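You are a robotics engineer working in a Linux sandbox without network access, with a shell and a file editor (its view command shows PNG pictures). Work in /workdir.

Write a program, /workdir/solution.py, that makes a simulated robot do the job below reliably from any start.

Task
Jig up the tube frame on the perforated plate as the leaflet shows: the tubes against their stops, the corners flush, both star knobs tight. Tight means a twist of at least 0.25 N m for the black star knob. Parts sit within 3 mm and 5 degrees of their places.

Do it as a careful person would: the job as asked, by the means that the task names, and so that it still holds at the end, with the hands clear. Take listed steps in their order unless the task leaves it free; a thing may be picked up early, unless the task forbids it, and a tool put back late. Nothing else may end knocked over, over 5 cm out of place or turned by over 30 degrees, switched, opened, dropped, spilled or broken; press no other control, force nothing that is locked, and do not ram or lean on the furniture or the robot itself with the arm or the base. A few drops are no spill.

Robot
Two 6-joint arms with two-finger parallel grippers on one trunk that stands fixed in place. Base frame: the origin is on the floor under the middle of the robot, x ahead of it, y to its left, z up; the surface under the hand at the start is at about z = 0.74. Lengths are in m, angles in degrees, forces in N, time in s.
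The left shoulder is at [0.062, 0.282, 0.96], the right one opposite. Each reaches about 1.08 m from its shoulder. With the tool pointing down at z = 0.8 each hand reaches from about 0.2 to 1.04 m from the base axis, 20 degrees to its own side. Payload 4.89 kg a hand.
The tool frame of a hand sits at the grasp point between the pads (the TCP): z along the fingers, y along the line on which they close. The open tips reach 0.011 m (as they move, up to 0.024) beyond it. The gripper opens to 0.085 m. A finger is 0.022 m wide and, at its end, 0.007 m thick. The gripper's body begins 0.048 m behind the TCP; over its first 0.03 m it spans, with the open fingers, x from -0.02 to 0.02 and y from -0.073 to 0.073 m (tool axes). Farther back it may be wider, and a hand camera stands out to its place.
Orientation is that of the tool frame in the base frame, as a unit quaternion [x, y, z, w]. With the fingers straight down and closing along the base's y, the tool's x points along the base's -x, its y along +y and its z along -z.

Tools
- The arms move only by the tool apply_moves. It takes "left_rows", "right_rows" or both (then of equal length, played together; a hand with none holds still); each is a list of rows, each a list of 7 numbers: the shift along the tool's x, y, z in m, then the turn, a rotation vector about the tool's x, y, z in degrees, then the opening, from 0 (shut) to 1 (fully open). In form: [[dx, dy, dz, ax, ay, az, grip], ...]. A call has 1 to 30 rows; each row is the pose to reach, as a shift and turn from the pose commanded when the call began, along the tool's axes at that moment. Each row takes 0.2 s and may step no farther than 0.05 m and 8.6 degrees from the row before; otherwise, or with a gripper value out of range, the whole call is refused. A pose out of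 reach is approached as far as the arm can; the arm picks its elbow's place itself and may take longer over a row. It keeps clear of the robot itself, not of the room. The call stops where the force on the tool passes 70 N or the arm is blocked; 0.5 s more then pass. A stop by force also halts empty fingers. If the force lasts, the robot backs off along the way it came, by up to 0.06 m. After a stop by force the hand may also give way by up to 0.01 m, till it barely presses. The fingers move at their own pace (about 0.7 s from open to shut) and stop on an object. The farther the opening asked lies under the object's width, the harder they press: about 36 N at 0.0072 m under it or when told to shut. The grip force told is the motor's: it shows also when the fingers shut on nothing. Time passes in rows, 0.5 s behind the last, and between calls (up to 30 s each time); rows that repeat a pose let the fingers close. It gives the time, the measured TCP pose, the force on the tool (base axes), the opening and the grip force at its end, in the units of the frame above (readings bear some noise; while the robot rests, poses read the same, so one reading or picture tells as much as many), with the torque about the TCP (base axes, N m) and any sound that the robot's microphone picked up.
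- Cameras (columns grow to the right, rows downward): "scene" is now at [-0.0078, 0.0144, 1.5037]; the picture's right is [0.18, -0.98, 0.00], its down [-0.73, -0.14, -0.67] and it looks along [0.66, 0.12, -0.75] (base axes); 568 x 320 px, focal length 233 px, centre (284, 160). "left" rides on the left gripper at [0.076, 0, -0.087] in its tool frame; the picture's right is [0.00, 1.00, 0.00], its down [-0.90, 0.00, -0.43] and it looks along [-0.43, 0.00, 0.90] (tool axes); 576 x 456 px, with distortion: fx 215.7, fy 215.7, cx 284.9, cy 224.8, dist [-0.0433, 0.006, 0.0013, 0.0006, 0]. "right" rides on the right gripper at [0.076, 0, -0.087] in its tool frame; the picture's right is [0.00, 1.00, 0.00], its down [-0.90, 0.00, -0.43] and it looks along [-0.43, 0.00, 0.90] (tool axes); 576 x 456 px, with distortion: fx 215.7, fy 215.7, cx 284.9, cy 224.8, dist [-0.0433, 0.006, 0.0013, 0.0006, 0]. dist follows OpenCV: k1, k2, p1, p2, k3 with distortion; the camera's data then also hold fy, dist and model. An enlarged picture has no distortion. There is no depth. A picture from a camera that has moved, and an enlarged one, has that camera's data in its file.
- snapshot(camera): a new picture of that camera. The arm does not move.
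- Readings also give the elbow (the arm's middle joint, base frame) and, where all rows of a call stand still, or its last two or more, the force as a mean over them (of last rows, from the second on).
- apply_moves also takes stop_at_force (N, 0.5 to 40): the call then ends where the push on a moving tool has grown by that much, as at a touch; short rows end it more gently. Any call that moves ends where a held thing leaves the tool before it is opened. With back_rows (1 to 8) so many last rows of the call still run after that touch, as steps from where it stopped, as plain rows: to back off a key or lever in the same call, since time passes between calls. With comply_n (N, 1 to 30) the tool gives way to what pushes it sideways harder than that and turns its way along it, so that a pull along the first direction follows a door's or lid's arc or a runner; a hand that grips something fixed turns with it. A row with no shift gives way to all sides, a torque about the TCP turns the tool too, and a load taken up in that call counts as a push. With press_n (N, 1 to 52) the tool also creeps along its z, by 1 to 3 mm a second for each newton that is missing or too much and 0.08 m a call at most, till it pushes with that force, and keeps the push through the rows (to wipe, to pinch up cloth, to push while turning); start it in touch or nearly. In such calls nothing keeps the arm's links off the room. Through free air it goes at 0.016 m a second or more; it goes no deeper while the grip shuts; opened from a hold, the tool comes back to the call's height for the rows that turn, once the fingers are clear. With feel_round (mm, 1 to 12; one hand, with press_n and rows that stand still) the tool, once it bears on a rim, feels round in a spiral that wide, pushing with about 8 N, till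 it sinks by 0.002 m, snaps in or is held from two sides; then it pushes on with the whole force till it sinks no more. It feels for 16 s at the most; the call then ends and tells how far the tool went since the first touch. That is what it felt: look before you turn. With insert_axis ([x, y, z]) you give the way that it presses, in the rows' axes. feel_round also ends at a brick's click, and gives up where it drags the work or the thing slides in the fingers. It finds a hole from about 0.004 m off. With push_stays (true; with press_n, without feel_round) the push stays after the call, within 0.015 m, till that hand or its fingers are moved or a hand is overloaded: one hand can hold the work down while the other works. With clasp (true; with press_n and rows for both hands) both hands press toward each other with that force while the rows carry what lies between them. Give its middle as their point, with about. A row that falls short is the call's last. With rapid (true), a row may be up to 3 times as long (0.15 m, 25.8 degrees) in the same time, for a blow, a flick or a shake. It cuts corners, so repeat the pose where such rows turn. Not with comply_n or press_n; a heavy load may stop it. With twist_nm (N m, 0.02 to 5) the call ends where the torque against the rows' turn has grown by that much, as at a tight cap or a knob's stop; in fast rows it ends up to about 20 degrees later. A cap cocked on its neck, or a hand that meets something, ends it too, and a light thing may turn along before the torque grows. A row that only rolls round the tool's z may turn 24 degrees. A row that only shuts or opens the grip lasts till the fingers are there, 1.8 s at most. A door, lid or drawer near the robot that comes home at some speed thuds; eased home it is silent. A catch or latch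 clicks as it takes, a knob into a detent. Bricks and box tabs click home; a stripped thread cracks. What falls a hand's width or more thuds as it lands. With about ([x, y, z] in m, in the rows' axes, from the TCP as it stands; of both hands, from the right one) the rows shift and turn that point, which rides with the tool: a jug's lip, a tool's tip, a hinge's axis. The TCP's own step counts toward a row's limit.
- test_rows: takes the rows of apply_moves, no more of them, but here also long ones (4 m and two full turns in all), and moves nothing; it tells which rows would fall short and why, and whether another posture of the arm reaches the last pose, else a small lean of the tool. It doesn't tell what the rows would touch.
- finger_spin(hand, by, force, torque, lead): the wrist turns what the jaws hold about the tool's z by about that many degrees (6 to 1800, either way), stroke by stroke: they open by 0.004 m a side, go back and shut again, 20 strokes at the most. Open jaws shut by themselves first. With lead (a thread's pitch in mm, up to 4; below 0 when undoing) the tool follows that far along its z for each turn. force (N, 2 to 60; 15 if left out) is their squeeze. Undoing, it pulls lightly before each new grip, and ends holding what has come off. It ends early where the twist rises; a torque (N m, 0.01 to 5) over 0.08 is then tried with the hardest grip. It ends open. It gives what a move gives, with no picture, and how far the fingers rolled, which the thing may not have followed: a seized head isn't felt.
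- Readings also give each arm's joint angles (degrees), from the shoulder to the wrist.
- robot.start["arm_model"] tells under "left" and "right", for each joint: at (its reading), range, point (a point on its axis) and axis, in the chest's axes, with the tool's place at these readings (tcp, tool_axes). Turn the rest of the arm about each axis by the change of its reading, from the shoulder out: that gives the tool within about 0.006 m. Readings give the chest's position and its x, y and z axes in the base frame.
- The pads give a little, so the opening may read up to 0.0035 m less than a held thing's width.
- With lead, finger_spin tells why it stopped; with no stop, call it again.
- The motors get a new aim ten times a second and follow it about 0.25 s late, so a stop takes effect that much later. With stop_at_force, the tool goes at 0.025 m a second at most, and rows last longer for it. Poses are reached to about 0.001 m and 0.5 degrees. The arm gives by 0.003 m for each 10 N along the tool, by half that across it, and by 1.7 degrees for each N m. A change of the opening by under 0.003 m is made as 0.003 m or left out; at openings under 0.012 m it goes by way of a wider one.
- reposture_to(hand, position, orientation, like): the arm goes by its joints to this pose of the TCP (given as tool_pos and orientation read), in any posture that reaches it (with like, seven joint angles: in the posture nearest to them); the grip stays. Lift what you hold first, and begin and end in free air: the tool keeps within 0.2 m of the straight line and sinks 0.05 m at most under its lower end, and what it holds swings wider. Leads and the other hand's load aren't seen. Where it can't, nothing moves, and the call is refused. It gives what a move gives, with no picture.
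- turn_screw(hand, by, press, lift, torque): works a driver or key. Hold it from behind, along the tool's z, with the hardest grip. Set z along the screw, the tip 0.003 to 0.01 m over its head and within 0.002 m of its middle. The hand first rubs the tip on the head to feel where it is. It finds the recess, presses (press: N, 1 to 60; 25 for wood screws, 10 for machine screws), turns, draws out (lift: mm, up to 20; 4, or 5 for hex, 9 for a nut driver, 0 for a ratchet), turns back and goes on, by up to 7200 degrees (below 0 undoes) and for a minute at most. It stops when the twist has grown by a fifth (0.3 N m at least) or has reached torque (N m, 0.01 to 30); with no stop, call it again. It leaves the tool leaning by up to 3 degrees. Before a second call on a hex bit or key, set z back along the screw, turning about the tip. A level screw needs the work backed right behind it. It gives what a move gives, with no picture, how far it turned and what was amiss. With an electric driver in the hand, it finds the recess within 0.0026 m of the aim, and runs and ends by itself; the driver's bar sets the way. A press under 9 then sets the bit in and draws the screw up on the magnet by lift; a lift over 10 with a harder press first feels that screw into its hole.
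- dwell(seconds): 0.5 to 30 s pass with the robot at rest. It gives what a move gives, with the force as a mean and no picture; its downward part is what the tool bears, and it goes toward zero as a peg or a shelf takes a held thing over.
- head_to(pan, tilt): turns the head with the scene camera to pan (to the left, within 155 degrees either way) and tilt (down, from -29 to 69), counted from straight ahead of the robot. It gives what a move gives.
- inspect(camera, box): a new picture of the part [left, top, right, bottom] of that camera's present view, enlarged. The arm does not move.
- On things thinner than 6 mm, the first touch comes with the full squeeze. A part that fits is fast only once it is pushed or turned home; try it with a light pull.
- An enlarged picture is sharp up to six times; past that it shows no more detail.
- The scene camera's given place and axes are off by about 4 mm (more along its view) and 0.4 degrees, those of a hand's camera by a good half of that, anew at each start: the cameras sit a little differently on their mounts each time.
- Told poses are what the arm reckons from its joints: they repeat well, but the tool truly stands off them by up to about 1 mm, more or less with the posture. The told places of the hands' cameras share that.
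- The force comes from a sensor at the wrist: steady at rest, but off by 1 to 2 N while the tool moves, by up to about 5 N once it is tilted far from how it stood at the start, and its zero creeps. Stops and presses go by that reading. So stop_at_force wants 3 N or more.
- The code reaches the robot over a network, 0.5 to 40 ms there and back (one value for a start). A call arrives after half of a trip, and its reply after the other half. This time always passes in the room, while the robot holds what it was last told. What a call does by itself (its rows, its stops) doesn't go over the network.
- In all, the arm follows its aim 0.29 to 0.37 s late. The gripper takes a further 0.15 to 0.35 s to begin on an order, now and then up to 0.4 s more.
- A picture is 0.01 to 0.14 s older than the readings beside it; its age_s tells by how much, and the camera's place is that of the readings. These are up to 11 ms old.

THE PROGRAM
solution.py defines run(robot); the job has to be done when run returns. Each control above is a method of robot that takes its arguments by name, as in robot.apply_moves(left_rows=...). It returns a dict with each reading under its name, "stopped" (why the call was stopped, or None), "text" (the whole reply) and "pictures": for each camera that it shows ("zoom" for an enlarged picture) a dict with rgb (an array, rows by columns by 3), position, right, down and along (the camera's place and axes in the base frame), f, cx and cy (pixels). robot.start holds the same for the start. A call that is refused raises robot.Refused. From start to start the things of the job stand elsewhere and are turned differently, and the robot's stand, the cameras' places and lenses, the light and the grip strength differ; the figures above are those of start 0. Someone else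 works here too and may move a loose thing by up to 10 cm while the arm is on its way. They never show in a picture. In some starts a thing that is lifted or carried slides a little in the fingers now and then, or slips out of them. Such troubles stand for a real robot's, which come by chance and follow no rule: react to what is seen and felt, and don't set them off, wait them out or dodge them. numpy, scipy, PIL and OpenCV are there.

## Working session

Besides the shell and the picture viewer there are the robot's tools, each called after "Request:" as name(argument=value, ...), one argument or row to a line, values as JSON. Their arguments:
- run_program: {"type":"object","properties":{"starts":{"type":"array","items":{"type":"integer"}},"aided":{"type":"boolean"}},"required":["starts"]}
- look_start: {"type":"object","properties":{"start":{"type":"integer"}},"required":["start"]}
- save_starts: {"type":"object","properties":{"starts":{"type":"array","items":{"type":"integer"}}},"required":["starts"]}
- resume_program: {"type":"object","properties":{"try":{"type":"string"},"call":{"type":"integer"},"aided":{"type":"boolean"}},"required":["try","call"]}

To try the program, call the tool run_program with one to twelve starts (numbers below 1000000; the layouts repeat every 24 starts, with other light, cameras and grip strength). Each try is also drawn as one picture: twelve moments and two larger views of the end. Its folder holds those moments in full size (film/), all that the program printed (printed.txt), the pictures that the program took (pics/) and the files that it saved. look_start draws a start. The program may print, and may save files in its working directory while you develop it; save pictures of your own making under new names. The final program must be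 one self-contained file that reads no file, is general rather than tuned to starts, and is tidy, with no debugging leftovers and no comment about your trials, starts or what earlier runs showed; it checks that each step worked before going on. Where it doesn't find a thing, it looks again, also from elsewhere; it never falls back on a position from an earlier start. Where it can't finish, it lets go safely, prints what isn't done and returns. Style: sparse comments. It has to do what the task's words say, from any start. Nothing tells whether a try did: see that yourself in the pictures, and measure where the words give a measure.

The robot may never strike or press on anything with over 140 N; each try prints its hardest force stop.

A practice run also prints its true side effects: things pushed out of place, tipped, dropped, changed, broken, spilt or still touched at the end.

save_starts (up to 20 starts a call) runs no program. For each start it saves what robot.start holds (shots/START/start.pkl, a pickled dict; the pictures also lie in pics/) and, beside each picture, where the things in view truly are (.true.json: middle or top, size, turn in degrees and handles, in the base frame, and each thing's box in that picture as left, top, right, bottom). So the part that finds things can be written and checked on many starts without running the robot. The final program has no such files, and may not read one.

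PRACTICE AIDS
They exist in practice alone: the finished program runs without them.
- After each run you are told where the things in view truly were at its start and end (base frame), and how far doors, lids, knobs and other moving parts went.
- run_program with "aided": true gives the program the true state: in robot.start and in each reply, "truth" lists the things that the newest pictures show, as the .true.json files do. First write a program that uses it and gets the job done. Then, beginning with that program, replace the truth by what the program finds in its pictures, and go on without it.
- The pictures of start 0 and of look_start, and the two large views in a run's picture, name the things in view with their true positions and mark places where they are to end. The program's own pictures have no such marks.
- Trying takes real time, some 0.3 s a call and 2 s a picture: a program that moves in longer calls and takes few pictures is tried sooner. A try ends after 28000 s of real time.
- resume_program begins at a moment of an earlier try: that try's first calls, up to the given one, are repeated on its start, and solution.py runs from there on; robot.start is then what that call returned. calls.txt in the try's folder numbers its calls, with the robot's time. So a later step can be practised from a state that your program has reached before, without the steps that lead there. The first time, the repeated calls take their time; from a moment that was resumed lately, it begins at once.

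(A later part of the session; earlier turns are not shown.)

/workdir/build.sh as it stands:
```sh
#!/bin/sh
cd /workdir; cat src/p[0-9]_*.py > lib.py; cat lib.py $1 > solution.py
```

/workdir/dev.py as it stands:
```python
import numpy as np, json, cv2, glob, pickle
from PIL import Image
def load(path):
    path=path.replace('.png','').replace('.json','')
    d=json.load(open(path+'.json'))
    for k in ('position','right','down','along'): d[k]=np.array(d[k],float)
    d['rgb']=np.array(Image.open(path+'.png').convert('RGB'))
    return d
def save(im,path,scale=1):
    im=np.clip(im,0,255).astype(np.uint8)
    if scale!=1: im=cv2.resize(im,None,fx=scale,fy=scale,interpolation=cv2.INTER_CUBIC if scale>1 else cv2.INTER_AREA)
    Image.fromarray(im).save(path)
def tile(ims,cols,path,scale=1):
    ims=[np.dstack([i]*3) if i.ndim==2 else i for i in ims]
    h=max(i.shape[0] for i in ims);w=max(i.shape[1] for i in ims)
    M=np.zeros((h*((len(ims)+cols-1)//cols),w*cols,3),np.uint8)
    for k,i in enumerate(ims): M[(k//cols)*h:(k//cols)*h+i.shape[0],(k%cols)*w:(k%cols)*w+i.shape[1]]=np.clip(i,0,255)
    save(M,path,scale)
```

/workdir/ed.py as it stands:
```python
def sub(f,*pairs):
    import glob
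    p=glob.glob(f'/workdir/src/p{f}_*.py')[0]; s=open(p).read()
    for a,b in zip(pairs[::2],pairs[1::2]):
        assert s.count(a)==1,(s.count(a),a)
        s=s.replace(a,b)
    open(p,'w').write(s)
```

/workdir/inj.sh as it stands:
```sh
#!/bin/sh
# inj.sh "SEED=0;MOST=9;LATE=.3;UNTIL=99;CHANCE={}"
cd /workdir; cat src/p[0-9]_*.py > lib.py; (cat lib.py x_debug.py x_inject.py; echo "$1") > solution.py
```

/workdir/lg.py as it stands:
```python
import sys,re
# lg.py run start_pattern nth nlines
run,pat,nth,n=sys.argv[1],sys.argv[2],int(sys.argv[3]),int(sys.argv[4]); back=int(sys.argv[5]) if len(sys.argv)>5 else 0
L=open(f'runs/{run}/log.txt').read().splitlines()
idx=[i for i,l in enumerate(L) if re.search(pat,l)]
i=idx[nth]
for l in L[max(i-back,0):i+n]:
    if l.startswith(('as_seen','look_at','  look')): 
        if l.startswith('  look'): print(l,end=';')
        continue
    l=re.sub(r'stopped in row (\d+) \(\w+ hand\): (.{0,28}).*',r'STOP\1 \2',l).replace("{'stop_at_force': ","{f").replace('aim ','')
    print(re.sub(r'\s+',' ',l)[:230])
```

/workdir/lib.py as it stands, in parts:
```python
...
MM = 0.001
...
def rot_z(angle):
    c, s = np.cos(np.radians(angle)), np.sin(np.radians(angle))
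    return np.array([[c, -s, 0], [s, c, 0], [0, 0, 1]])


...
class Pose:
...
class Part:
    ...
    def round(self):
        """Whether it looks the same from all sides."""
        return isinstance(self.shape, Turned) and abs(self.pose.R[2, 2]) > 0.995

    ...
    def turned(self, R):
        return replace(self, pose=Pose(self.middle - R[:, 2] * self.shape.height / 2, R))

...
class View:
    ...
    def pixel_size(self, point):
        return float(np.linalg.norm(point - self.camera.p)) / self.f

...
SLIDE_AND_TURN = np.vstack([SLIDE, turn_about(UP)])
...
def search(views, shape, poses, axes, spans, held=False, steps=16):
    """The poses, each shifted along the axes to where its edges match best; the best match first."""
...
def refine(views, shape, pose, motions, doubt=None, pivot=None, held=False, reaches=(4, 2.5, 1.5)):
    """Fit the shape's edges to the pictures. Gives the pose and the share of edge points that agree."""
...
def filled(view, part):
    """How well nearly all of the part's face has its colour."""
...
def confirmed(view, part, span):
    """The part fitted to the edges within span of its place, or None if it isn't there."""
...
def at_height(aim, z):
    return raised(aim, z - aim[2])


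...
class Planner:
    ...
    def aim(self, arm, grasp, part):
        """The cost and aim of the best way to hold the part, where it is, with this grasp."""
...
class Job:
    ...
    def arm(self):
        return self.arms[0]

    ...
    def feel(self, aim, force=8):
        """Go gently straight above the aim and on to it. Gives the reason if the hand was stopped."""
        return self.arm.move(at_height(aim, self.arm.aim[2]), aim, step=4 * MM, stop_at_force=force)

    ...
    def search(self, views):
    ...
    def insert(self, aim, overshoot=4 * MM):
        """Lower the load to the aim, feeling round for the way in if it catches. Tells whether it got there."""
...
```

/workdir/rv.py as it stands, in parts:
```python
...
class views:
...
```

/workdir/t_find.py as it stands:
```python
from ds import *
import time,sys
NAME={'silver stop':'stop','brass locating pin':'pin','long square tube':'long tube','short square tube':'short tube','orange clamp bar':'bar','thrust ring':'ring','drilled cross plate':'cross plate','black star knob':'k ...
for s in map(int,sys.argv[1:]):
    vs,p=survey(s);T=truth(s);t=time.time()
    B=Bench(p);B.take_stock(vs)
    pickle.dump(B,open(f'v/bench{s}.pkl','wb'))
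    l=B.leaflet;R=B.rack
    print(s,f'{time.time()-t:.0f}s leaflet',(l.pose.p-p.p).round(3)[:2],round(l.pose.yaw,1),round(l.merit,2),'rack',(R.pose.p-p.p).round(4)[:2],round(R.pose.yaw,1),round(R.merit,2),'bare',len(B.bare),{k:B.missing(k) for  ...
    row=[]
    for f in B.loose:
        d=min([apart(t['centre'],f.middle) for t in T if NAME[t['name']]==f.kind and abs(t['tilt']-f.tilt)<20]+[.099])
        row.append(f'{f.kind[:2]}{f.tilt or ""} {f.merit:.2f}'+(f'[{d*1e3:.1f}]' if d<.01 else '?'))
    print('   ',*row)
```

```bash
cd /workdir; python lg.py 025_start57 "! check" 0 1 22; echo; python lg.py 025_start57 "! fit_in" 0 1 9; python lg.py 025_start57 "! fit_in" 1 1 9; echo; python lg.py 025_start54 "! fit_in" 0 1 7; python lg.py 025_start54 "! fit_in" 1 1 7;  grep -c feel_round runs/025_*/log.txt; python t_held.py 025_start5{4,5,6,7,8,9}
```

```text
 t644.4 r n1 [ 0.7332 -0.4256 0.7636] [-87. 0.1] w39.9 F[-0.2 0.5 0.1] T[-0.12 -0.06 0.04] 
 -> take [right <cross plate [ 0.7332 -0.426 0.745 ] b-87.0 t0 m0.56> pick[ 0.7332 -0.426 0.764 -86.9912 0. ] place[0.6954 0.0505 0.814 0.2214 0. ] open0.050 c0.4]
fit_in [0.6954 0.0505 0.814 0.2214 0. ] <cross plate [0.6954 0.0505 0.795 ] b0.2 t0 m0.00>
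 t646.2 r n5 [ 0.7327 -0.426 0.8866] [-87. 0.] w39.9 F[ 0. -0.4 -4.1] T[ 0.03 0. -0.01] 
 t649.9 r n15 [0.6954 0.0502 0.8865] [ 0.2 -0.1] w39.9 F[-0.1 -0.2 -3.8] T[ 0.01 -0.02 0.01] 
 t651.5 r n5 [0.6959 0.0506 0.848 ] [ 0.2 -0.1] w39.9 F[ 0.2 -0.1 -3.4] T[0.01 0.04 0. ] 
  look #95; held cross plate d [-0.02 -0.13 -0. ] turn [ 0. -0. -0.1]
 -> as_seen <cross plate [0.6952 0.05 0.795 ] b0.2 t0 m0.00>
 t652.9 r n3 [0.6951 0.0503 0.8479] [ 0.2 -0.1] w39.9 F[-0.1 -0.1 -3.9] T[ 0.01 -0.01 0. ] 
insert [0.6948 0.0502 0.8136 0.1726 0.0829]
 t656.0 r n12 {f8} [0.6945 0.0504 0.8136] [0.2 0.3] w39.9 F[ 0.2 -0.4 -2. ] T[0.06 0.1 0.01] STOP12 the force on the tool change
 -> insert True
 t657.3 r n1 [0.6945 0.0504 0.8136] [0.2 0.3] w50.4 F[ 0.2 -0.5 0.1] T[0.06 0.04 0. ] 
check <cross plate [0.6954 0.0505 0.795 ] b0.2 t0 m0.00> [0.6945 0.0504 0.8136 0.2302 0.3445]
 t658.3 r n2 [0.6948 0.0505 0.8331] [0.2 0.3] w50.4 F[ 0.1 -0.4 -0.2] T[ 0.04 0.02 -0.02] 
 t659.8 r n4 [0.6941 0.0501 0.878 ] [0.2 0.3] w50.4 F[ 0.3 -0.4 -0.5] T[ 0.04 0.04 -0.01] 
  look #96; -> as_seen <cross plate [0.6952 0.0504 0.795 ] b0.3 t0 m0.00>
 confirmed None d None
 ! check Surprise('the cross plate is not in its place')

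  look #55; confirmed <short tube [ 0.8547 -0.3137 0.7525] b-47.1 t0 m0.81> d [-0.67 0.35 0. ]
 -> look_at [0. 0. 0.]
 t447.0 r n4 [ 0.8331 -0.2903 0.7997] [-47.1 0.2] w35.3 F[-0.1 -0.3 0.5] T[ 0.03 -0.01 0.01] 
 t449.7 r n10 {f6} [ 0.833 -0.2904 0.7703] [-47.1 -0.1] w35.3 F[-0.2 0. 0.3] T[-0.02 -0.03 0.01] 
 t451.1 r n1 [ 0.833 -0.2904 0.7704] [-47.1 -0.1] w25.2 F[-0.5 0.4 0.7] T[-0.14 -0.05 -0.02] 
 -> take [right <short tube [ 0.8547 -0.3137 0.7525] b-47.1 t0 m0.61> pick[ 0.833 -0.2902 0.7706 -47.0762 0. ] place[ 0.6639 -0.0747 0.8126 0.2214 0. ] open0.035 c1.3]
fit_in [ 0.6639 -0.0747 0.8126 0.2214 0. ] <short tube [ 0.6959 -0.0745 0.7945] b0.2 t0 m0.00>
 t452.8 r n5 [ 0.8328 -0.2905 0.893 ] [-47.1 -0.1] w0.0 F[-0.3 -0.1 -0.3] T[ 0. -0.04 0. ] STOP5 the held thing left the tool
 ! fit_in Surprise('STOP5 the held thing left the tool
  look #73; confirmed <short tube [ 0.8567 -0.3137 0.7525] b-45.6 t0 m0.88> d [-0.43 0.13 0. ]
 -> look_at [0. 0. 0.]
 t527.9 r n4 [ 0.8345 -0.2903 0.7997] [-45.5 -0. ] w35.7 F[-0.3 0.2 0.4] T[-0.04 -0.04 0.01] 
 t530.5 r n10 {f6} [ 0.8348 -0.2904 0.7712] [-45.5 -0. ] w35.7 F[-0.4 0. 0.8] T[-0.02 -0.05 0.01] 
 t531.8 r n1 [ 0.8349 -0.2902 0.7701] [-46.1 -0.1] w25.2 F[-0.6 -0.2 -0.1] T[-0.19 -0.21 0.01] 
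 -> take [right <short tube [ 0.8567 -0.3137 0.7525] b-45.6 t0 m1.37> pick[ 0.8343 -0.2908 0.7706 -45.6099 0. ] place[ 0.6639 -0.0747 0.8126 0.2214 0. ] open0.035 c1.3]
fit_in [ 0.6639 -0.0747 0.8126 0.2214 0. ] <short tube [ 0.6959 -0.0745 0.7945] b0.2 t0 m0.00>
 t533.1 r n5 [ 0.8344 -0.2905 0.8758] [-46.2 0. ] w0.0 F[ 0.1 0.4 -0.1] T[-0.06 0.04 -0.02] STOP4 the held thing left the tool
 ! fit_in Surprise('STOP4 the held thing left the tool

 -> look_at [0. 0. 0.]
 t460.3 l n5 [0.6596 0.6134 0.7844] [105.8 0.2] w50.4 F[-0.2 -0.2 0.3] T[ 0.02 -0.03 -0.01] 
 t462.4 l n7 {f6} [0.6595 0.6134 0.7648] [105.8 0.2] w50.4 F[0. 0.1 0.6] T[-0.02 0.01 0.02] 
 t464.6 l n1 [0.6595 0.6134 0.7647] [105.8 0.2] w40.0 F[0.1 0.2 0.6] T[-0.15 0. -0.01] 
 -> take [left <bar [0.6597 0.6132 0.746 ] b-73.9 t0 m0.68> pick[ 0.6597 0.6132 0.7647 106.0822 0. ] place[ 0.745 -0.0009 0.8317 -0.0819 0. ] open0.050 c0.4]
fit_in [ 0.745 -0.0009 0.8317 -0.0819 0. ] <bar [ 0.745 -0.0009 0.813 ] b-0.1 t0 m0.00>
 t466.3 l n5 [0.6594 0.613 0.8846] [105.9 -0.2] w0.0 F[-0.1 -0.5 0.1] T[ 0.07 -0.03 -0.01] STOP5 the held thing left the tool
 ! fit_in Surprise('STOP5 the held thing left the tool
 -> look_at [0. 0. 0.]
 t556.7 l n5 [0.6581 0.6129 0.785 ] [104.5 -0. ] w50.0 F[-0.2 0. 0.7] T[-0.01 -0.02 0.01] 
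 t559.0 l n8 {f6} [0.6584 0.6126 0.7653] [105.1 -0. ] w50.0 F[-0.2 0.7 0.6] T[-0.11 -0.04 -0.01] 
 t561.0 l n1 [0.6582 0.6126 0.7653] [105.1 0.1] w40.0 F[-0.5 0.7 3. ] T[-0.14 0.03 0.02] 
 -> take [left <bar [0.658 0.6128 0.746 ] b-75.2 t0 m1.50> pick[ 0.658 0.6128 0.7647 104.7717 0. ] place[ 0.745 -0.0009 0.8317 -0.0819 0. ] open0.050 c0.4]
fit_in [ 0.745 -0.0009 0.8317 -0.0819 0. ] <bar [ 0.745 -0.0009 0.813 ] b-0.1 t0 m0.00>
 t562.8 l n5 [0.6573 0.6122 0.8875] [105.1 0.3] w0.0 F[-0.1 0.4 -0.1] T[-0.06 0. -0.02] STOP5 the held thing left the tool
 ! fit_in Surprise('STOP5 the held thing left the tool
runs/025_start54/log.txt:0
runs/025_start55/log.txt:0
runs/025_start56/log.txt:0
runs/025_start57/log.txt:3
runs/025_start58/log.txt:1
runs/025_start59/log.txt:0
025_start57 41 long tube old [ 0.9 -0.5 -0. ] new [ 0.9 -0.5 -0. ] [-0.   0.  -0.1] true [-0.2 -6.8 -2.9]
025_start57 44 long tube old [ 1.2  0.2 -1.7] new [ 1.2  0.2 -1.7] [ 0.  -4.4  0.2] true None
025_start57 46 long tube old [ 0.1 -1.9  1.6] new [ 0.1 -1.9  1.6] [-0.  -1.4 -0.3] true [-0.7 -2.3  0.1]
025_start57 130 ring old [-0.9  0.7 -0. ] new [-0.9  0.7 -0. ] [0. 0. 0.] true [ 1.  -0.  -2.6]
121 [0.56 0.7  0.48 0.56 0.7  0.48]
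```

```bash
cd /workdir && python rv.py 025_start57 96 41 44 130; python lg.py 025_start57 "look #41" 0 26 12;  python lg.py 025_start57 "look #130" 0 12 3; python lg.py 025_start58 "feel_round" 0 6 8
```

```text
[(454, 576, 3), (454, 576, 3), (454, 576, 3), (454, 576, 3)]
  look #40; confirmed <long tube [ 0.7625 -0.2298 0.7525] b1.1 t0 m0.90> d [-0.01 -0.78 0. ]
 -> look_at [0. 0. 0.]
 t282.2 r n6 [ 0.7302 -0.2301 0.8002] [1. 0.1] w35.3 F[-0.2 -0.2 -0.3] T[ 0.03 -0.03 0. ] 
 t284.9 r n10 {f6} [ 0.7306 -0.2309 0.7709] [ 1.4 -0.3] w35.3 F[-0.3 0.1 0.6] T[-0.03 -0.04 0. ] 
 t286.1 r n1 [ 0.7308 -0.2311 0.7699] [ 1.4 -0.5] w25.2 F[-0.3 0.4 1. ] T[-0.04 0.11 -0.08] 
 -> take [right <long tube [ 0.7625 -0.2298 0.7525] b1.1 t0 m0.64> pick[ 0.7305 -0.2304 0.7706 1.0965 0. ] place[ 0.7705 0.0188 0.8126 90.2214 0. ] open0.035 c1.5]
fit_in [ 0.7705 0.0188 0.8126 90.2214 0. ] <long tube [0.7704 0.0508 0.7945] b90.2 t0 m0.00>
 t287.8 r n4 [ 0.7295 -0.2308 0.8679] [ 1.3 -0.3] w25.2 F[ 0.4 0. -4.1] T[-0.02 0.17 -0.02] 
 t291.1 r n13 [0.7708 0.0191 0.8681] [90.1 0.1] w24.8 F[ 0.1 -0.3 -4.5] T[-0.07 0.01 -0.02] 
 t292.5 r n4 [0.7707 0.0191 0.8534] [90.6 0. ] w24.8 F[ 0. -0.2 -3.8] T[-0.1 0.01 0. ] 
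  look #41; held long tube d [ 0.53 -0.86 0. ] turn [-0. 0. -0.1]
 -> as_seen <long tube [0.7702 0.0499 0.7945] b90.2 t0 m0.00>
 t293.9 r n3 [0.7696 0.0179 0.8538] [90.2 -0.5] w24.8 F[ 0.1 0.1 -4.1] T[-0.14 0.01 -0.02] 
insert [ 0.7673 0.0188 0.8239 90.3774 -0.4542]
 t296.5 r n10 {f8} [0.7679 0.0188 0.824 ] [90.2 -0.5] w24.8 F[-0.2 0. -3.1] T[-0.12 -0.03 -0.01] 
 -> insert True
 t298.7 r n6 {f5} [0.7709 0.019 0.8241] [90.2 -0.4] w24.8 F[-1.8 0.1 -3.7] T[-0.13 -0.04 0.03] STOP6 the force on the tool change
insert [ 0.7709 0.019 0.8119 90.1624 -0.4053]
 t300.5 r n6 {f8} [0.7707 0.0194 0.814 ] [90. 0.3] w24.8 F[-1. 0.1 -0.5] T[-0.13 -0.08 -0.07] STOP6 the force on the tool change
 t317.8 r n3 {'press_n': 10, 'feel_round': 4, 'insert_axis': [0.005657652034394044, -0.0028288260171970224, 0.9999799941582944]} [0.7706 0.0235 0.8129] [89.5 2.8] w25.2 F[-3.6 -2.4 4.9] T[0. 0. 0.17] 
 ["right joints allow a turn about the tool's z of: [240.0, -100.0]", 'the right tool went since the first touch: [0.0, 0.004, -0.0008]']
 t319.0 r n3 {f8} [0.7706 0.0234 0.8129] [89.6 2.9] w25.2 F[-0.6 0.1 -1.5] T[ 0.06 -0.01 0.11] STOP3 the force on the tool change
 -> insert True
 t320.2 r n1 [0.7706 0.0234 0.813 ] [89.6 2.8] w35.7 F[ 0.2 -0.1 0.3] T[0.02 0.02 0. ] 
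check <long tube [0.7704 0.0508 0.7945] b90.2 t0 m0.00> [ 0.7706 0.0234 0.813 89.5968 2.8375]
 t321.3 r n2 [0.7711 0.0235 0.8461] [89.6 2.8] w35.7 F[ 0. 0.1 -0.7] T[-0.03 0. -0.02] 
 t323.1 r n6 [0.7707 0.0232 0.9497] [89.6 2.9] w35.7 F[ 0.1 -0.1 -0.7] T[0.01 0.01 0. ] 
  look #42; -> as_seen <long tube [0.7707 0.0499 0.7945] b90.1 t0 m0.00>
 confirmed <long tube [0.7706 0.0563 0.7945] b90.1 t0 m0.97> d [-0.15 6.39 0. ]
step_toward <long tube [0.7704 0.0508 0.7945] b90.2 t0 m0.00>
take [right <long tube [0.7702 0.0571 0.7945] b90.2 t0 m0.97> pick[ 0.7701 0.0811 0.8126 90.2056 0. ] place[ 0.5694 -0.4895 0.7706 -0. 0. ] open0.035 c1.2]
 t325.0 r n5 [0.77 0.081 0.9504] [90.1 -0.2] w35.7 F[-0.1 -0.2 -0.5] T[ 0.03 -0.03 -0.01] 
fit_in [ 0.6958 -0.0495 0.8439 -29.7786 0. ] <ring [ 0.6958 -0.0495 0.8235] b0.0 t0 m0.00>
 t869.7 l n5 [0.6721 0.569 0.8824] [22.8 -0.3] w27.3 F[ 0.2 0.1 -1.6] T[-0.02 0.03 -0.02] 
 t874.6 l n21 [ 0.696 -0.0491 0.88 ] [-29.7 0.3] w27.3 F[ 0. 0.8 -1.1] T[-0.09 0. 0.02] 
  look #130; held ring d [ 1.11 0.2 -0.01] turn [0. 0. 0.]
 -> as_seen <ring [ 0.6952 -0.0494 0.8235] b0.0 t0 m0.00>
 t876.0 l n3 [ 0.6969 -0.05 0.8797] [-29.7 -0. ] w27.3 F[ 0.5 0.7 -0.8] T[-0.1 0.08 0.01] 
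insert [ 0.6965 -0.05 0.8441 -29.7786 0.0442]
 t878.9 l n12 {f8} [ 0.6959 -0.0498 0.847 ] [-30.3 -0.2] w27.3 F[-0.6 0.9 0.5] T[-0.01 -0.03 -0.01] STOP12 the force on the tool change
 t884.3 l n3 {'press_n': 10, 'feel_round': 4, 'insert_axis': [-0.002817820311921501, 0.004907170031840569, 0.9999839896573187]} [ 0.6943 -0.0491 0.8468] [-30.1 0.9] w27.3 F[0.8 1.1 0.1] T[-0.1 0. 0.01] STOP3 it sank and bears agai
 ["left joints allow a turn about the tool's z of: [170.0, -170.0]", 'the left tool went since the first touch: [-0.0013, 0.0008, -0.0001]', 'STOP3 it sank and bears again, or 
 t885.5 l n3 {f8} [ 0.6943 -0.0491 0.8467] [-30.1 0.9] w27.3 F[ 0.2 0.7 -0.6] T[-0.1 -0.06 0.01] STOP3 the force on the tool change
 -> insert True
 t886.7 l n1 [ 0.6943 -0.0491 0.8467] [-30.1 0.9] w38.0 F[-0.1 0.6 -0.4] T[-0.09 -0.01 0.01] 
 t131.5 l n9 [0.6938 0.1502 0.8413] [-44.5 -0.1] w24.8 F[ 0. 0.5 -1.2] T[-0.09 0.01 0. ] 
  look #23; held stop d [ 0.31 -0.61 0. ] turn [ 0. -0. -0.]
 -> as_seen <stop [0.6942 0.1492 0.784 ] b0.0 t0 m0.00>
 t132.9 l n3 [0.6948 0.1495 0.8415] [-44.9 0.2] w24.8 F[ 0.2 0.1 -0.8] T[-0.01 0.05 -0.01] 
insert [ 0.6955 0.1495 0.8113 -44.6038 0.2303]
 t134.8 l n11 {f8} [0.6959 0.1493 0.8277] [-44.4 0.2] w24.8 F[ 0. -0.4 -0.9] T[ 0.05 0.09 -0.03] STOP7 the force on the tool change
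 t141.4 l n3 {'press_n': 10, 'feel_round': 4, 'insert_axis': [0.0037785452600748713, 0.009256436272035267, 0.9999500192425915]} [0.6948 0.1496 0.8113] [-43.2 1.2] w24.8 F[ 1.9 -0.4 1.3] T[0.06 0.12 0. ] STOP3 it sank and bears aga
 ["left joints allow a turn about the tool's z of: [140.0, -200.0]", 'the left tool went since the first touch: [-0.001, 0.0001, 0.0002]', 'STOP3 it sank and bears again, or 
 t142.4 l n2 {f8} [0.6951 0.1498 0.8112] [-43.2 1. ] w24.8 F[-0.6 -0.1 7.1] T[0.14 0.2 0.01] 
 -> insert True
 t144.0 l n1 [0.6951 0.1498 0.8112] [-43.2 1.1] w34.9 F[ 0.5 -0.6 0.7] T[0.08 0.09 0.01] 
check <stop [0.6938 0.15 0.784 ] b0.0 t0 m0.00> [ 0.6951 0.1498 0.8112 -43.1791 1.063 ]
```

View /workdir/v/a.png

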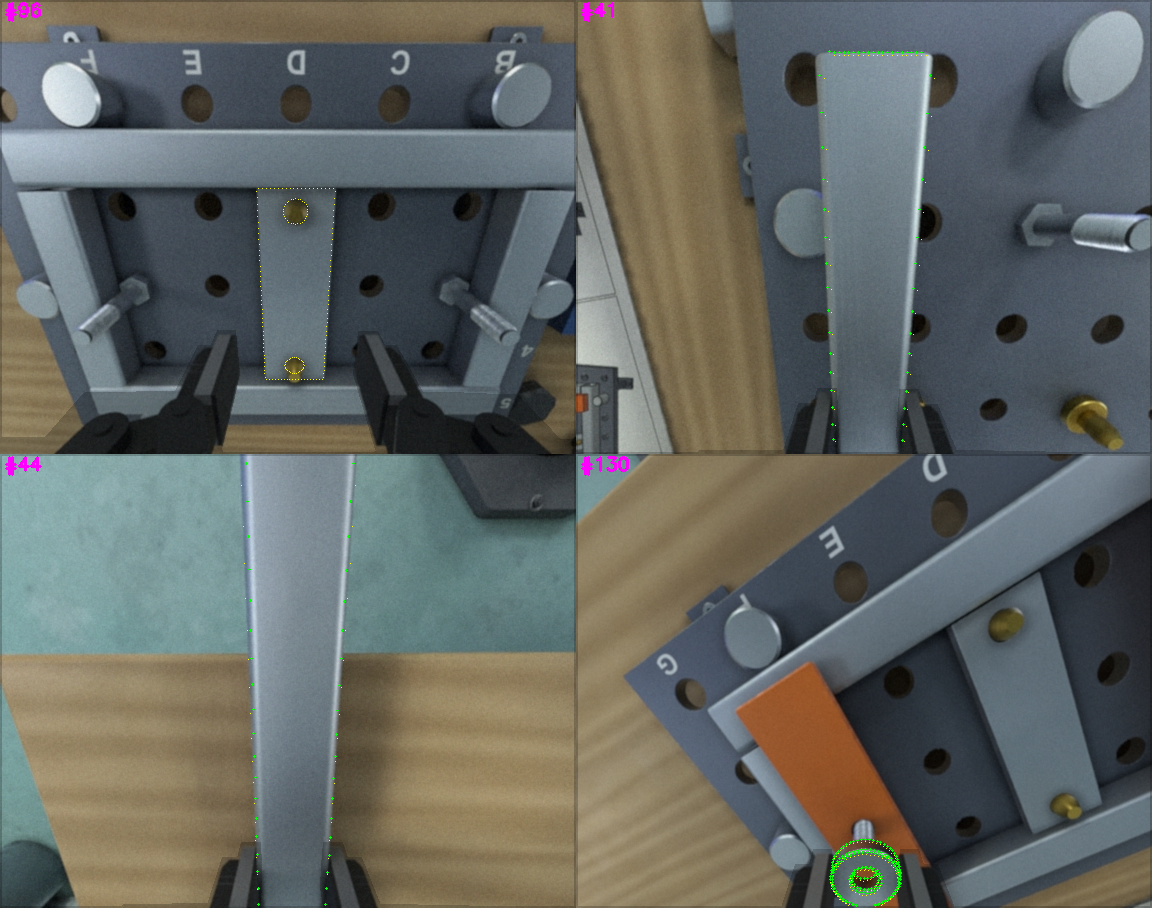

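```bash
cd /workdir && cat > t_chk.py <<'E'
"""agree and filled for the checks of placed parts"""
import sys,re
from rv import *
import lib
rec=[]
f0,r0=lib.filled,lib.refine
def rf(*a,**k):
    r=r0(*a,**k); rec.append(r); return r
lib.refine=rf
from collections import defaultdict
D=defaultdict(list)
for run in sys.argv[1:]:
    V=views(run)
    for i,d in enumerate(V.D):
        ns=d.get('notes',[]); c=[n for n in ns if n['what']=='confirm']
        if len(c)==1 and c[0]['part']!='rack':
            n=c[0]; chk=any(x['what']=='target' for x in ns)
            v=V[i]; p=Part(n['part'],Pose(*n['before'])); r=confirmed(v,p,5*MM)
            pose,ag=rec[-1]; fl=filled(v,Part(p.kind,pose))
            D[p.kind,chk].append((ag,fl,v.pixel_size(p.middle)*1e3))
            if r is None: print(run,i,p.kind,chk,round(ag,2),round(fl,2))
for k in sorted(D):
    a=np.array(D[k]); print(k,len(a),'agree',np.sort(a[:,0])[:5].round(2),'filled',np.sort(a[:,1])[:5].round(2),'px',a[:,2].max().round(2))
E
python t_chk.py 024_start{48,49,50,51,52,53} 025_start5{4,5,6,7,8,9}
```

```text
024_start50 37 pin False 0.01 0.0
025_start57 96 cross plate True 0.31 0.88
025_start59 49 short tube False 0.0 0.0
('bar', False) 27 agree [0.72 0.83 0.83 0.87 0.89] filled [1. 1. 1. 1. 1.] px 0.69
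('bar', True) 29 agree [0.6  0.65 0.67 0.67 0.69] filled [1. 1. 1. 1. 1.] px 0.75
('cross plate', False) 14 agree [0.65 0.71 0.74 0.74 0.76] filled [0.74 0.8  0.82 0.82 0.84] px 0.57
('cross plate', True) 18 agree [0.31 0.63 0.72 0.75 0.78] filled [0.58 0.65 0.7  0.7  0.76] px 0.64
('knob', False) 25 agree [0.59 0.62 0.63 0.69 0.74] filled [0.82 1.   1.   1.   1.  ] px 0.38
('knob', True) 24 agree [0.59 0.62 0.63 0.64 0.66] filled [1. 1. 1. 1. 1.] px 0.42
('long tube', False) 37 agree [0.5  0.5  0.6  0.75 0.75] filled [0.78 0.78 0.8  0.8  0.81] px 0.97
('long tube', True) 41 agree [0.45 0.5  0.65 0.68 0.76] filled [0.76 0.79 0.82 0.82 0.84] px 0.99
('pin', False) 26 agree [0.01 0.47 0.6  0.61 0.63] filled [0.  0.1 1.  1.  1. ] px 0.33
('pin', True) 24 agree [0.68 0.69 0.69 0.69 0.7 ] filled [0.76 0.79 0.8  0.81 0.81] px 0.37
('ring', False) 25 agree [0.57 0.58 0.6  0.61 0.61] filled [0.64 0.65 0.66 0.72 0.73] px 0.32
('ring', True) 24 agree [0.4  0.43 0.46 0.48 0.5 ] filled [0.44 0.49 0.57 0.58 0.61] px 0.36
('short tube', False) 32 agree [0.  0.5 0.5 0.5 0.5] filled [0.   0.72 0.77 0.79 0.8 ] px 0.58
('short tube', True) 35 agree [0.5  0.5  0.5  0.5  0.52] filled [0.69 0.7  0.7  0.73 0.74] px 0.65
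('stop', False) 78 agree [0.42 0.43 0.52 0.53 0.58] filled [0.45 0.69 0.75 0.79 0.82] px 0.4
('stop', True) 72 agree [0.5  0.53 0.56 0.56 0.56] filled [0.64 0.71 0.73 0.77 0.78] px 0.4
```

```bash
cd /workdir && python - <<'E'
from rv import *
V=views('025_start57'); v=V[96]; n=[x for x in v.notes if x['what']=='confirm'][0]
p=Part(n['part'],Pose(*n['before'])); sh=p.shape
poses=[p.turned(rot_z(y)@p.pose.R).pose for y in (-1.5,0,1.5)]
s=search([v],sh,poses,np.eye(3)[:2],(5*MM,5*MM))[0]; print((s.p-p.pose.p)*1e3,s.yaw)
for st in (s,p.pose):
    r,a=refine([v],sh,st,SLIDE_AND_TURN,pivot=p.middle,reaches=(3,2,1.5)); print((r.p-p.pose.p)*1e3,r.yaw,a)
E
```

```text
[-0.625  0.625  0.   ] 0.26831369640926084
[-0.91815767  0.38386145  0.        ] 0.37012595458541003 0.3088235294117647
[0.36373131 0.44758358 0.        ] 0.3837320228816868 0.7205882352941176
```

```bash
cd /workdir && python - <<'E'
from ed import sub
sub(3,'''    pose = search([view], shape, poses, np.eye(3)[:2], (span, span))[0]
    pose, agree = refine([view], shape, pose, motions, pivot=pivot, reaches=(3, 2, 1.5))
    part = replace(part, pose=pose, merit=agree)
''','''    found, expected = (refine([view], shape, pose, motions, pivot=pivot, reaches=(3, 2, 1.5))
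                       for pose in (search([view], shape, poses, np.eye(3)[:2], (span, span))[0], part.pose))
    pose, agree = expected if expected[1] > found[1] + 0.1 else found
    part = replace(part, pose=pose, merit=agree)
''')
sub(6,'''            if arm.aim[2] < aim[2] + 2 * MM or last:
                return arm.aim[2] < aim[2] + 3.5 * MM
''','''            if arm.aim[2] < aim[2] + SEATED or last:
                return arm.aim[2] < aim[2] + SEATED
''',
'''        return self.insert(at_height(self.arm.aim, aim[2]))
''','''        self.feel(at_height(self.arm.aim, aim[2] - 4 * MM), 10)
        return self.arm.aim[2] < aim[2] + SEATED
''',
'''THREAD = 9 * MM
''','''THREAD = 9 * MM
SEATED = 3.5 * MM
''')
E
sh build.sh; python t_chk.py 024_start{48,49,50,51,52,53} 025_start5{4,5,6,7,8,9}; python t_find.py 0 1 2 3 4 5 6 7 8 9 10 11
```

```text
024_start50 37 pin False 0.0 0.0
025_start59 49 short tube False 0.0 0.0
('bar', False) 27 agree [0.14 0.37 0.54 0.83 0.83] filled [1. 1. 1. 1. 1.] px 0.69
('bar', True) 29 agree [0.6  0.67 0.67 0.69 0.69] filled [1. 1. 1. 1. 1.] px 0.75
('cross plate', False) 14 agree [0.57 0.66 0.74 0.76 0.82] filled [0.74 0.8  0.82 0.82 0.84] px 0.57
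('cross plate', True) 18 agree [0.53 0.63 0.72 0.75 0.78] filled [0.58 0.65 0.7  0.7  0.76] px 0.64
('knob', False) 25 agree [0.08 0.11 0.11 0.19 0.22] filled [0.83 1.   1.   1.   1.  ] px 0.38
('knob', True) 24 agree [0.09 0.1  0.1  0.13 0.15] filled [1. 1. 1. 1. 1.] px 0.42
('long tube', False) 37 agree [0.46 0.5  0.5  0.65 0.66] filled [0.78 0.78 0.8  0.8  0.8 ] px 0.97
('long tube', True) 41 agree [0.   0.32 0.45 0.5  0.65] filled [0.76 0.79 0.82 0.82 0.84] px 0.99
('pin', False) 26 agree [0.   0.09 0.12 0.16 0.22] filled [0.   0.1  0.98 1.   1.  ] px 0.33
('pin', True) 24 agree [0.68 0.69 0.69 0.69 0.7 ] filled [0.76 0.79 0.8  0.81 0.81] px 0.37
('ring', False) 25 agree [0.21 0.34 0.34 0.34 0.35] filled [0.64 0.65 0.66 0.72 0.73] px 0.32
('ring', True) 24 agree [0.42 0.46 0.47 0.48 0.48] filled [0.44 0.49 0.57 0.58 0.61] px 0.36
('short tube', False) 32 agree [0.  0.5 0.5 0.5 0.5] filled [0.   0.72 0.77 0.79 0.8 ] px 0.58
('short tube', True) 35 agree [0.24 0.5  0.5  0.5  0.5 ] filled [0.69 0.7  0.7  0.73 0.74] px 0.65
('stop', False) 78 agree [0.12 0.14 0.15 0.17 0.19] filled [0.38 0.68 0.75 0.78 0.82] px 0.4
('stop', True) 72 agree [0.48 0.53 0.55 0.56 0.56] filled [0.64 0.71 0.73 0.77 0.78] px 0.4
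0 13s leaflet [ 0.242 -0.034] -15.0 0.43 rack [-0.0496  0.2546] -0.4 0.93 bare 650 {}
    lo 0.53[3.9] lo 0.39[4.5] cr 0.67[5.0] ba 0.64[1.6] ba 0.63[0.4] sh 0.68[4.1] sh 0.66[3.4] kn 0.42? kn 0.39? ri 0.48[1.5] ri 0.44[1.0] pi 0.56[0.8] pi 0.39[1.5] st 0.48[4.1] st 0.47[1.1] st 0.40[0.9] st 0.38[0.5] st 0.37[0.6] st 0.34[0.3]
1 13s leaflet [ 0.228 -0.076] -10.5 0.47 rack [-0.0498  0.2538] 0.1 0.71 bare 644 {}
    lo 0.84[1.1] lo 0.77[1.4] cr 0.74? ba 0.68[0.3] ba 0.67[0.5] sh 0.77[2.5] sh 0.77[2.5] kn 0.62? kn 0.55? ri 0.57[0.7] ri 0.44[1.6] pi 0.33[0.5] pi 0.21[1.8] st 0.67[0.8] st 0.43[0.2] st 0.40[0.7] st 0.38[0.6] st 0.36[0.4] st 0.28[0.8]
2 13s leaflet [ 0.224 -0.032] -4.5 0.44 rack [-0.0503  0.2543] 0.4 0.71 bare 654 {}
    lo 0.72[1.7] lo 0.71[1.3] cr 0.47? ba 0.78[2.2] ba 0.70[1.1] sh 0.75[1.0] sh 0.49[0.7] kn 0.59? kn 0.51? ri 0.75[1.5] ri 0.52[2.9] pi 0.46[3.0] pi 0.27[0.5] st 0.58[0.6] st 0.56[2.0] st 0.56[1.2] st 0.51[2.7] st 0.50[1.2] st 0.44[1.6]
3 13s leaflet [ 0.21  -0.084] -6.0 0.45 rack [-0.0497  0.2553] 0.0 0.9 bare 587 {}
    lo 0.82[0.9] lo 0.81[0.5] cr 0.65? ba 0.69[0.8] ba 0.65[0.8] sh 0.78[0.7] sh 0.72[0.3] kn 0.49? kn 0.39? ri 0.52[0.4] ri 0.50[0.9] pi 0.65[0.9] pi 0.44[0.1] st 0.57[1.2] st 0.47[0.6] st 0.44[0.5] st 0.43[0.7] st 0.40[0.3] st 0.36[0.1]
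4 12s leaflet [ 0.204 -0.046] 6.0 0.42 rack [-0.0495  0.2554] -0.3 0.89 bare 661 {}
    lo 0.85[1.3] lo 0.84[0.8] cr 0.77? ba 0.72[0.5] ba 0.71[1.3] sh 0.90[0.5] sh 0.82[1.4] kn 0.49? kn 0.47? ri 0.67[0.8] ri 0.60[0.9] pi 0.63[1.3] pi 0.44[0.4] st 0.63[0.9] st 0.61[0.6] st 0.52[0.3] st 0.48[1.7] st 0.47[0.1] st90 0.43[1.5]
5 12s leaflet [0.21  0.018] -1.5 0.45 rack [-0.0501  0.2536] 0.4 0.57 bare 590 {}
    lo 0.73[0.9] lo 0.66[1.9] cr 0.83? ba 0.67[0.8] ba 0.63[1.6] sh 0.64[1.4] sh 0.52[2.2] kn 0.45? kn 0.42? ri 0.41[1.4] ri 0.40[0.8] pi 0.63[1.2] pi 0.33[1.0] st 0.63[2.0] st 0.47[1.5] st 0.42[0.2] st 0.40[0.3] st 0.38[0.4] st 0.35[1.1]
6 12s leaflet [ 0.24  -0.024] -3.0 0.46 rack [-0.0499  0.2538] 0.0 0.88 bare 647 {}
    lo 0.75[0.6] lo 0.72[0.6] cr 0.61? ba 0.71[0.6] ba 0.46[2.3] sh 0.71[2.5] sh 0.66[1.6] kn 0.63? kn 0.47? ri 0.44[1.7] ri 0.33[0.7] pi 0.57[1.0] pi 0.36[0.8] st 0.50[1.1] st 0.43[1.1] st 0.39[1.6] st 0.38[0.4] st 0.32[0.6] st 0.32[1.0]
7 12s leaflet [0.226 0.02 ] -6.0 0.44 rack [-0.0502  0.254 ] 0.2 0.57 bare 627 {}
    lo 0.78[0.4] lo 0.77[1.5] cr 0.68? ba 0.76[0.2] ba 0.54[2.0] sh 0.68[1.3] sh 0.59[1.2] kn 0.47? kn 0.34? ri 0.53[2.2] ri 0.42[1.8] pi 0.55[1.3] pi 0.43[0.8] st 0.60[1.0] st 0.48[0.9] st 0.45[1.0] st 0.43[1.3] st 0.42[1.5] st 0.36[1.1]
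8 12s leaflet [ 0.204 -0.006] 0.0 0.47 rack [-0.0499  0.2544] -0.0 0.82 bare 629 {}
    lo 0.82[1.1] lo 0.79[1.3] cr 0.83? ba 0.75[2.0] ba 0.67[2.2] sh 0.90[1.0] sh 0.82[0.8] kn 0.61? kn 0.61? ri 0.64[2.0] ri 0.58[2.1] pi 0.57[1.8] pi 0.54[2.4] st 0.62[1.8] st 0.62[1.6] st 0.59[1.4] st 0.49[1.3] st 0.42[1.2] st90 0.42[1.5]
9 13s leaflet [ 0.232 -0.008] -1.5 0.43 rack [-0.05   0.254] 0.2 1.0 bare 612 {}
    lo 0.74[0.4] lo 0.69[1.9] cr 0.65? ba 0.68[1.2] ba 0.54[1.1] sh 0.70[0.6] sh 0.64[1.2] kn 0.60? kn 0.51? ri 0.57[0.8] ri 0.46[0.9] pi 0.67[0.8] pi 0.42[0.5] st 0.54[0.8] st 0.52[0.9] st 0.51[0.9] st 0.47[0.3] st 0.39[0.3] st 0.39[0.9]
10 13s leaflet [ 0.246 -0.06 ] 7.5 0.44 rack [-0.0498  0.2564] -0.3 0.55 bare 634 {}
    lo 0.77[0.5] lo 0.74[0.3] cr 0.70? ba 0.63[1.1] ba 0.58[0.8] sh 0.71[0.5] sh 0.68[0.9] kn 0.54? kn 0.43? ri 0.49[0.6] ri 0.43[0.1] pi 0.57[1.0] pi 0.51[1.1] st 0.57[1.3] st 0.44[0.9] st 0.41[0.7] st 0.39[0.6] st 0.32[0.2] st90 0.30[0.4]
11 13s leaflet [ 0.226 -0.09 ] 0.0 0.44 rack [-0.0498  0.2541] -0.0 0.75 bare 673 {}
    lo 0.91[0.6] lo 0.87[0.8] cr 0.89? ba 0.83[0.8] ba 0.68[0.5] sh 0.84[0.5] sh 0.81[1.0] kn 0.49? kn 0.44? ri 0.62[0.3] ri 0.50[1.1] pi 0.59[1.0] pi 0.42[0.8] st 0.66[0.4] st 0.64[0.3] st 0.62[0.5] st 0.57[0.4] st 0.55[0.3] st 0.52[0.3]
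```

```bash
cd /workdir && rm -rf src_026 && cp -r src src_026 && sh inj.sh "SEED=1;MOST=7;LATE=.15;UNTIL=8;CHANCE={k:.8 for k in COUNTS}" && python -c "import solution"
```

```text
(no output)
```

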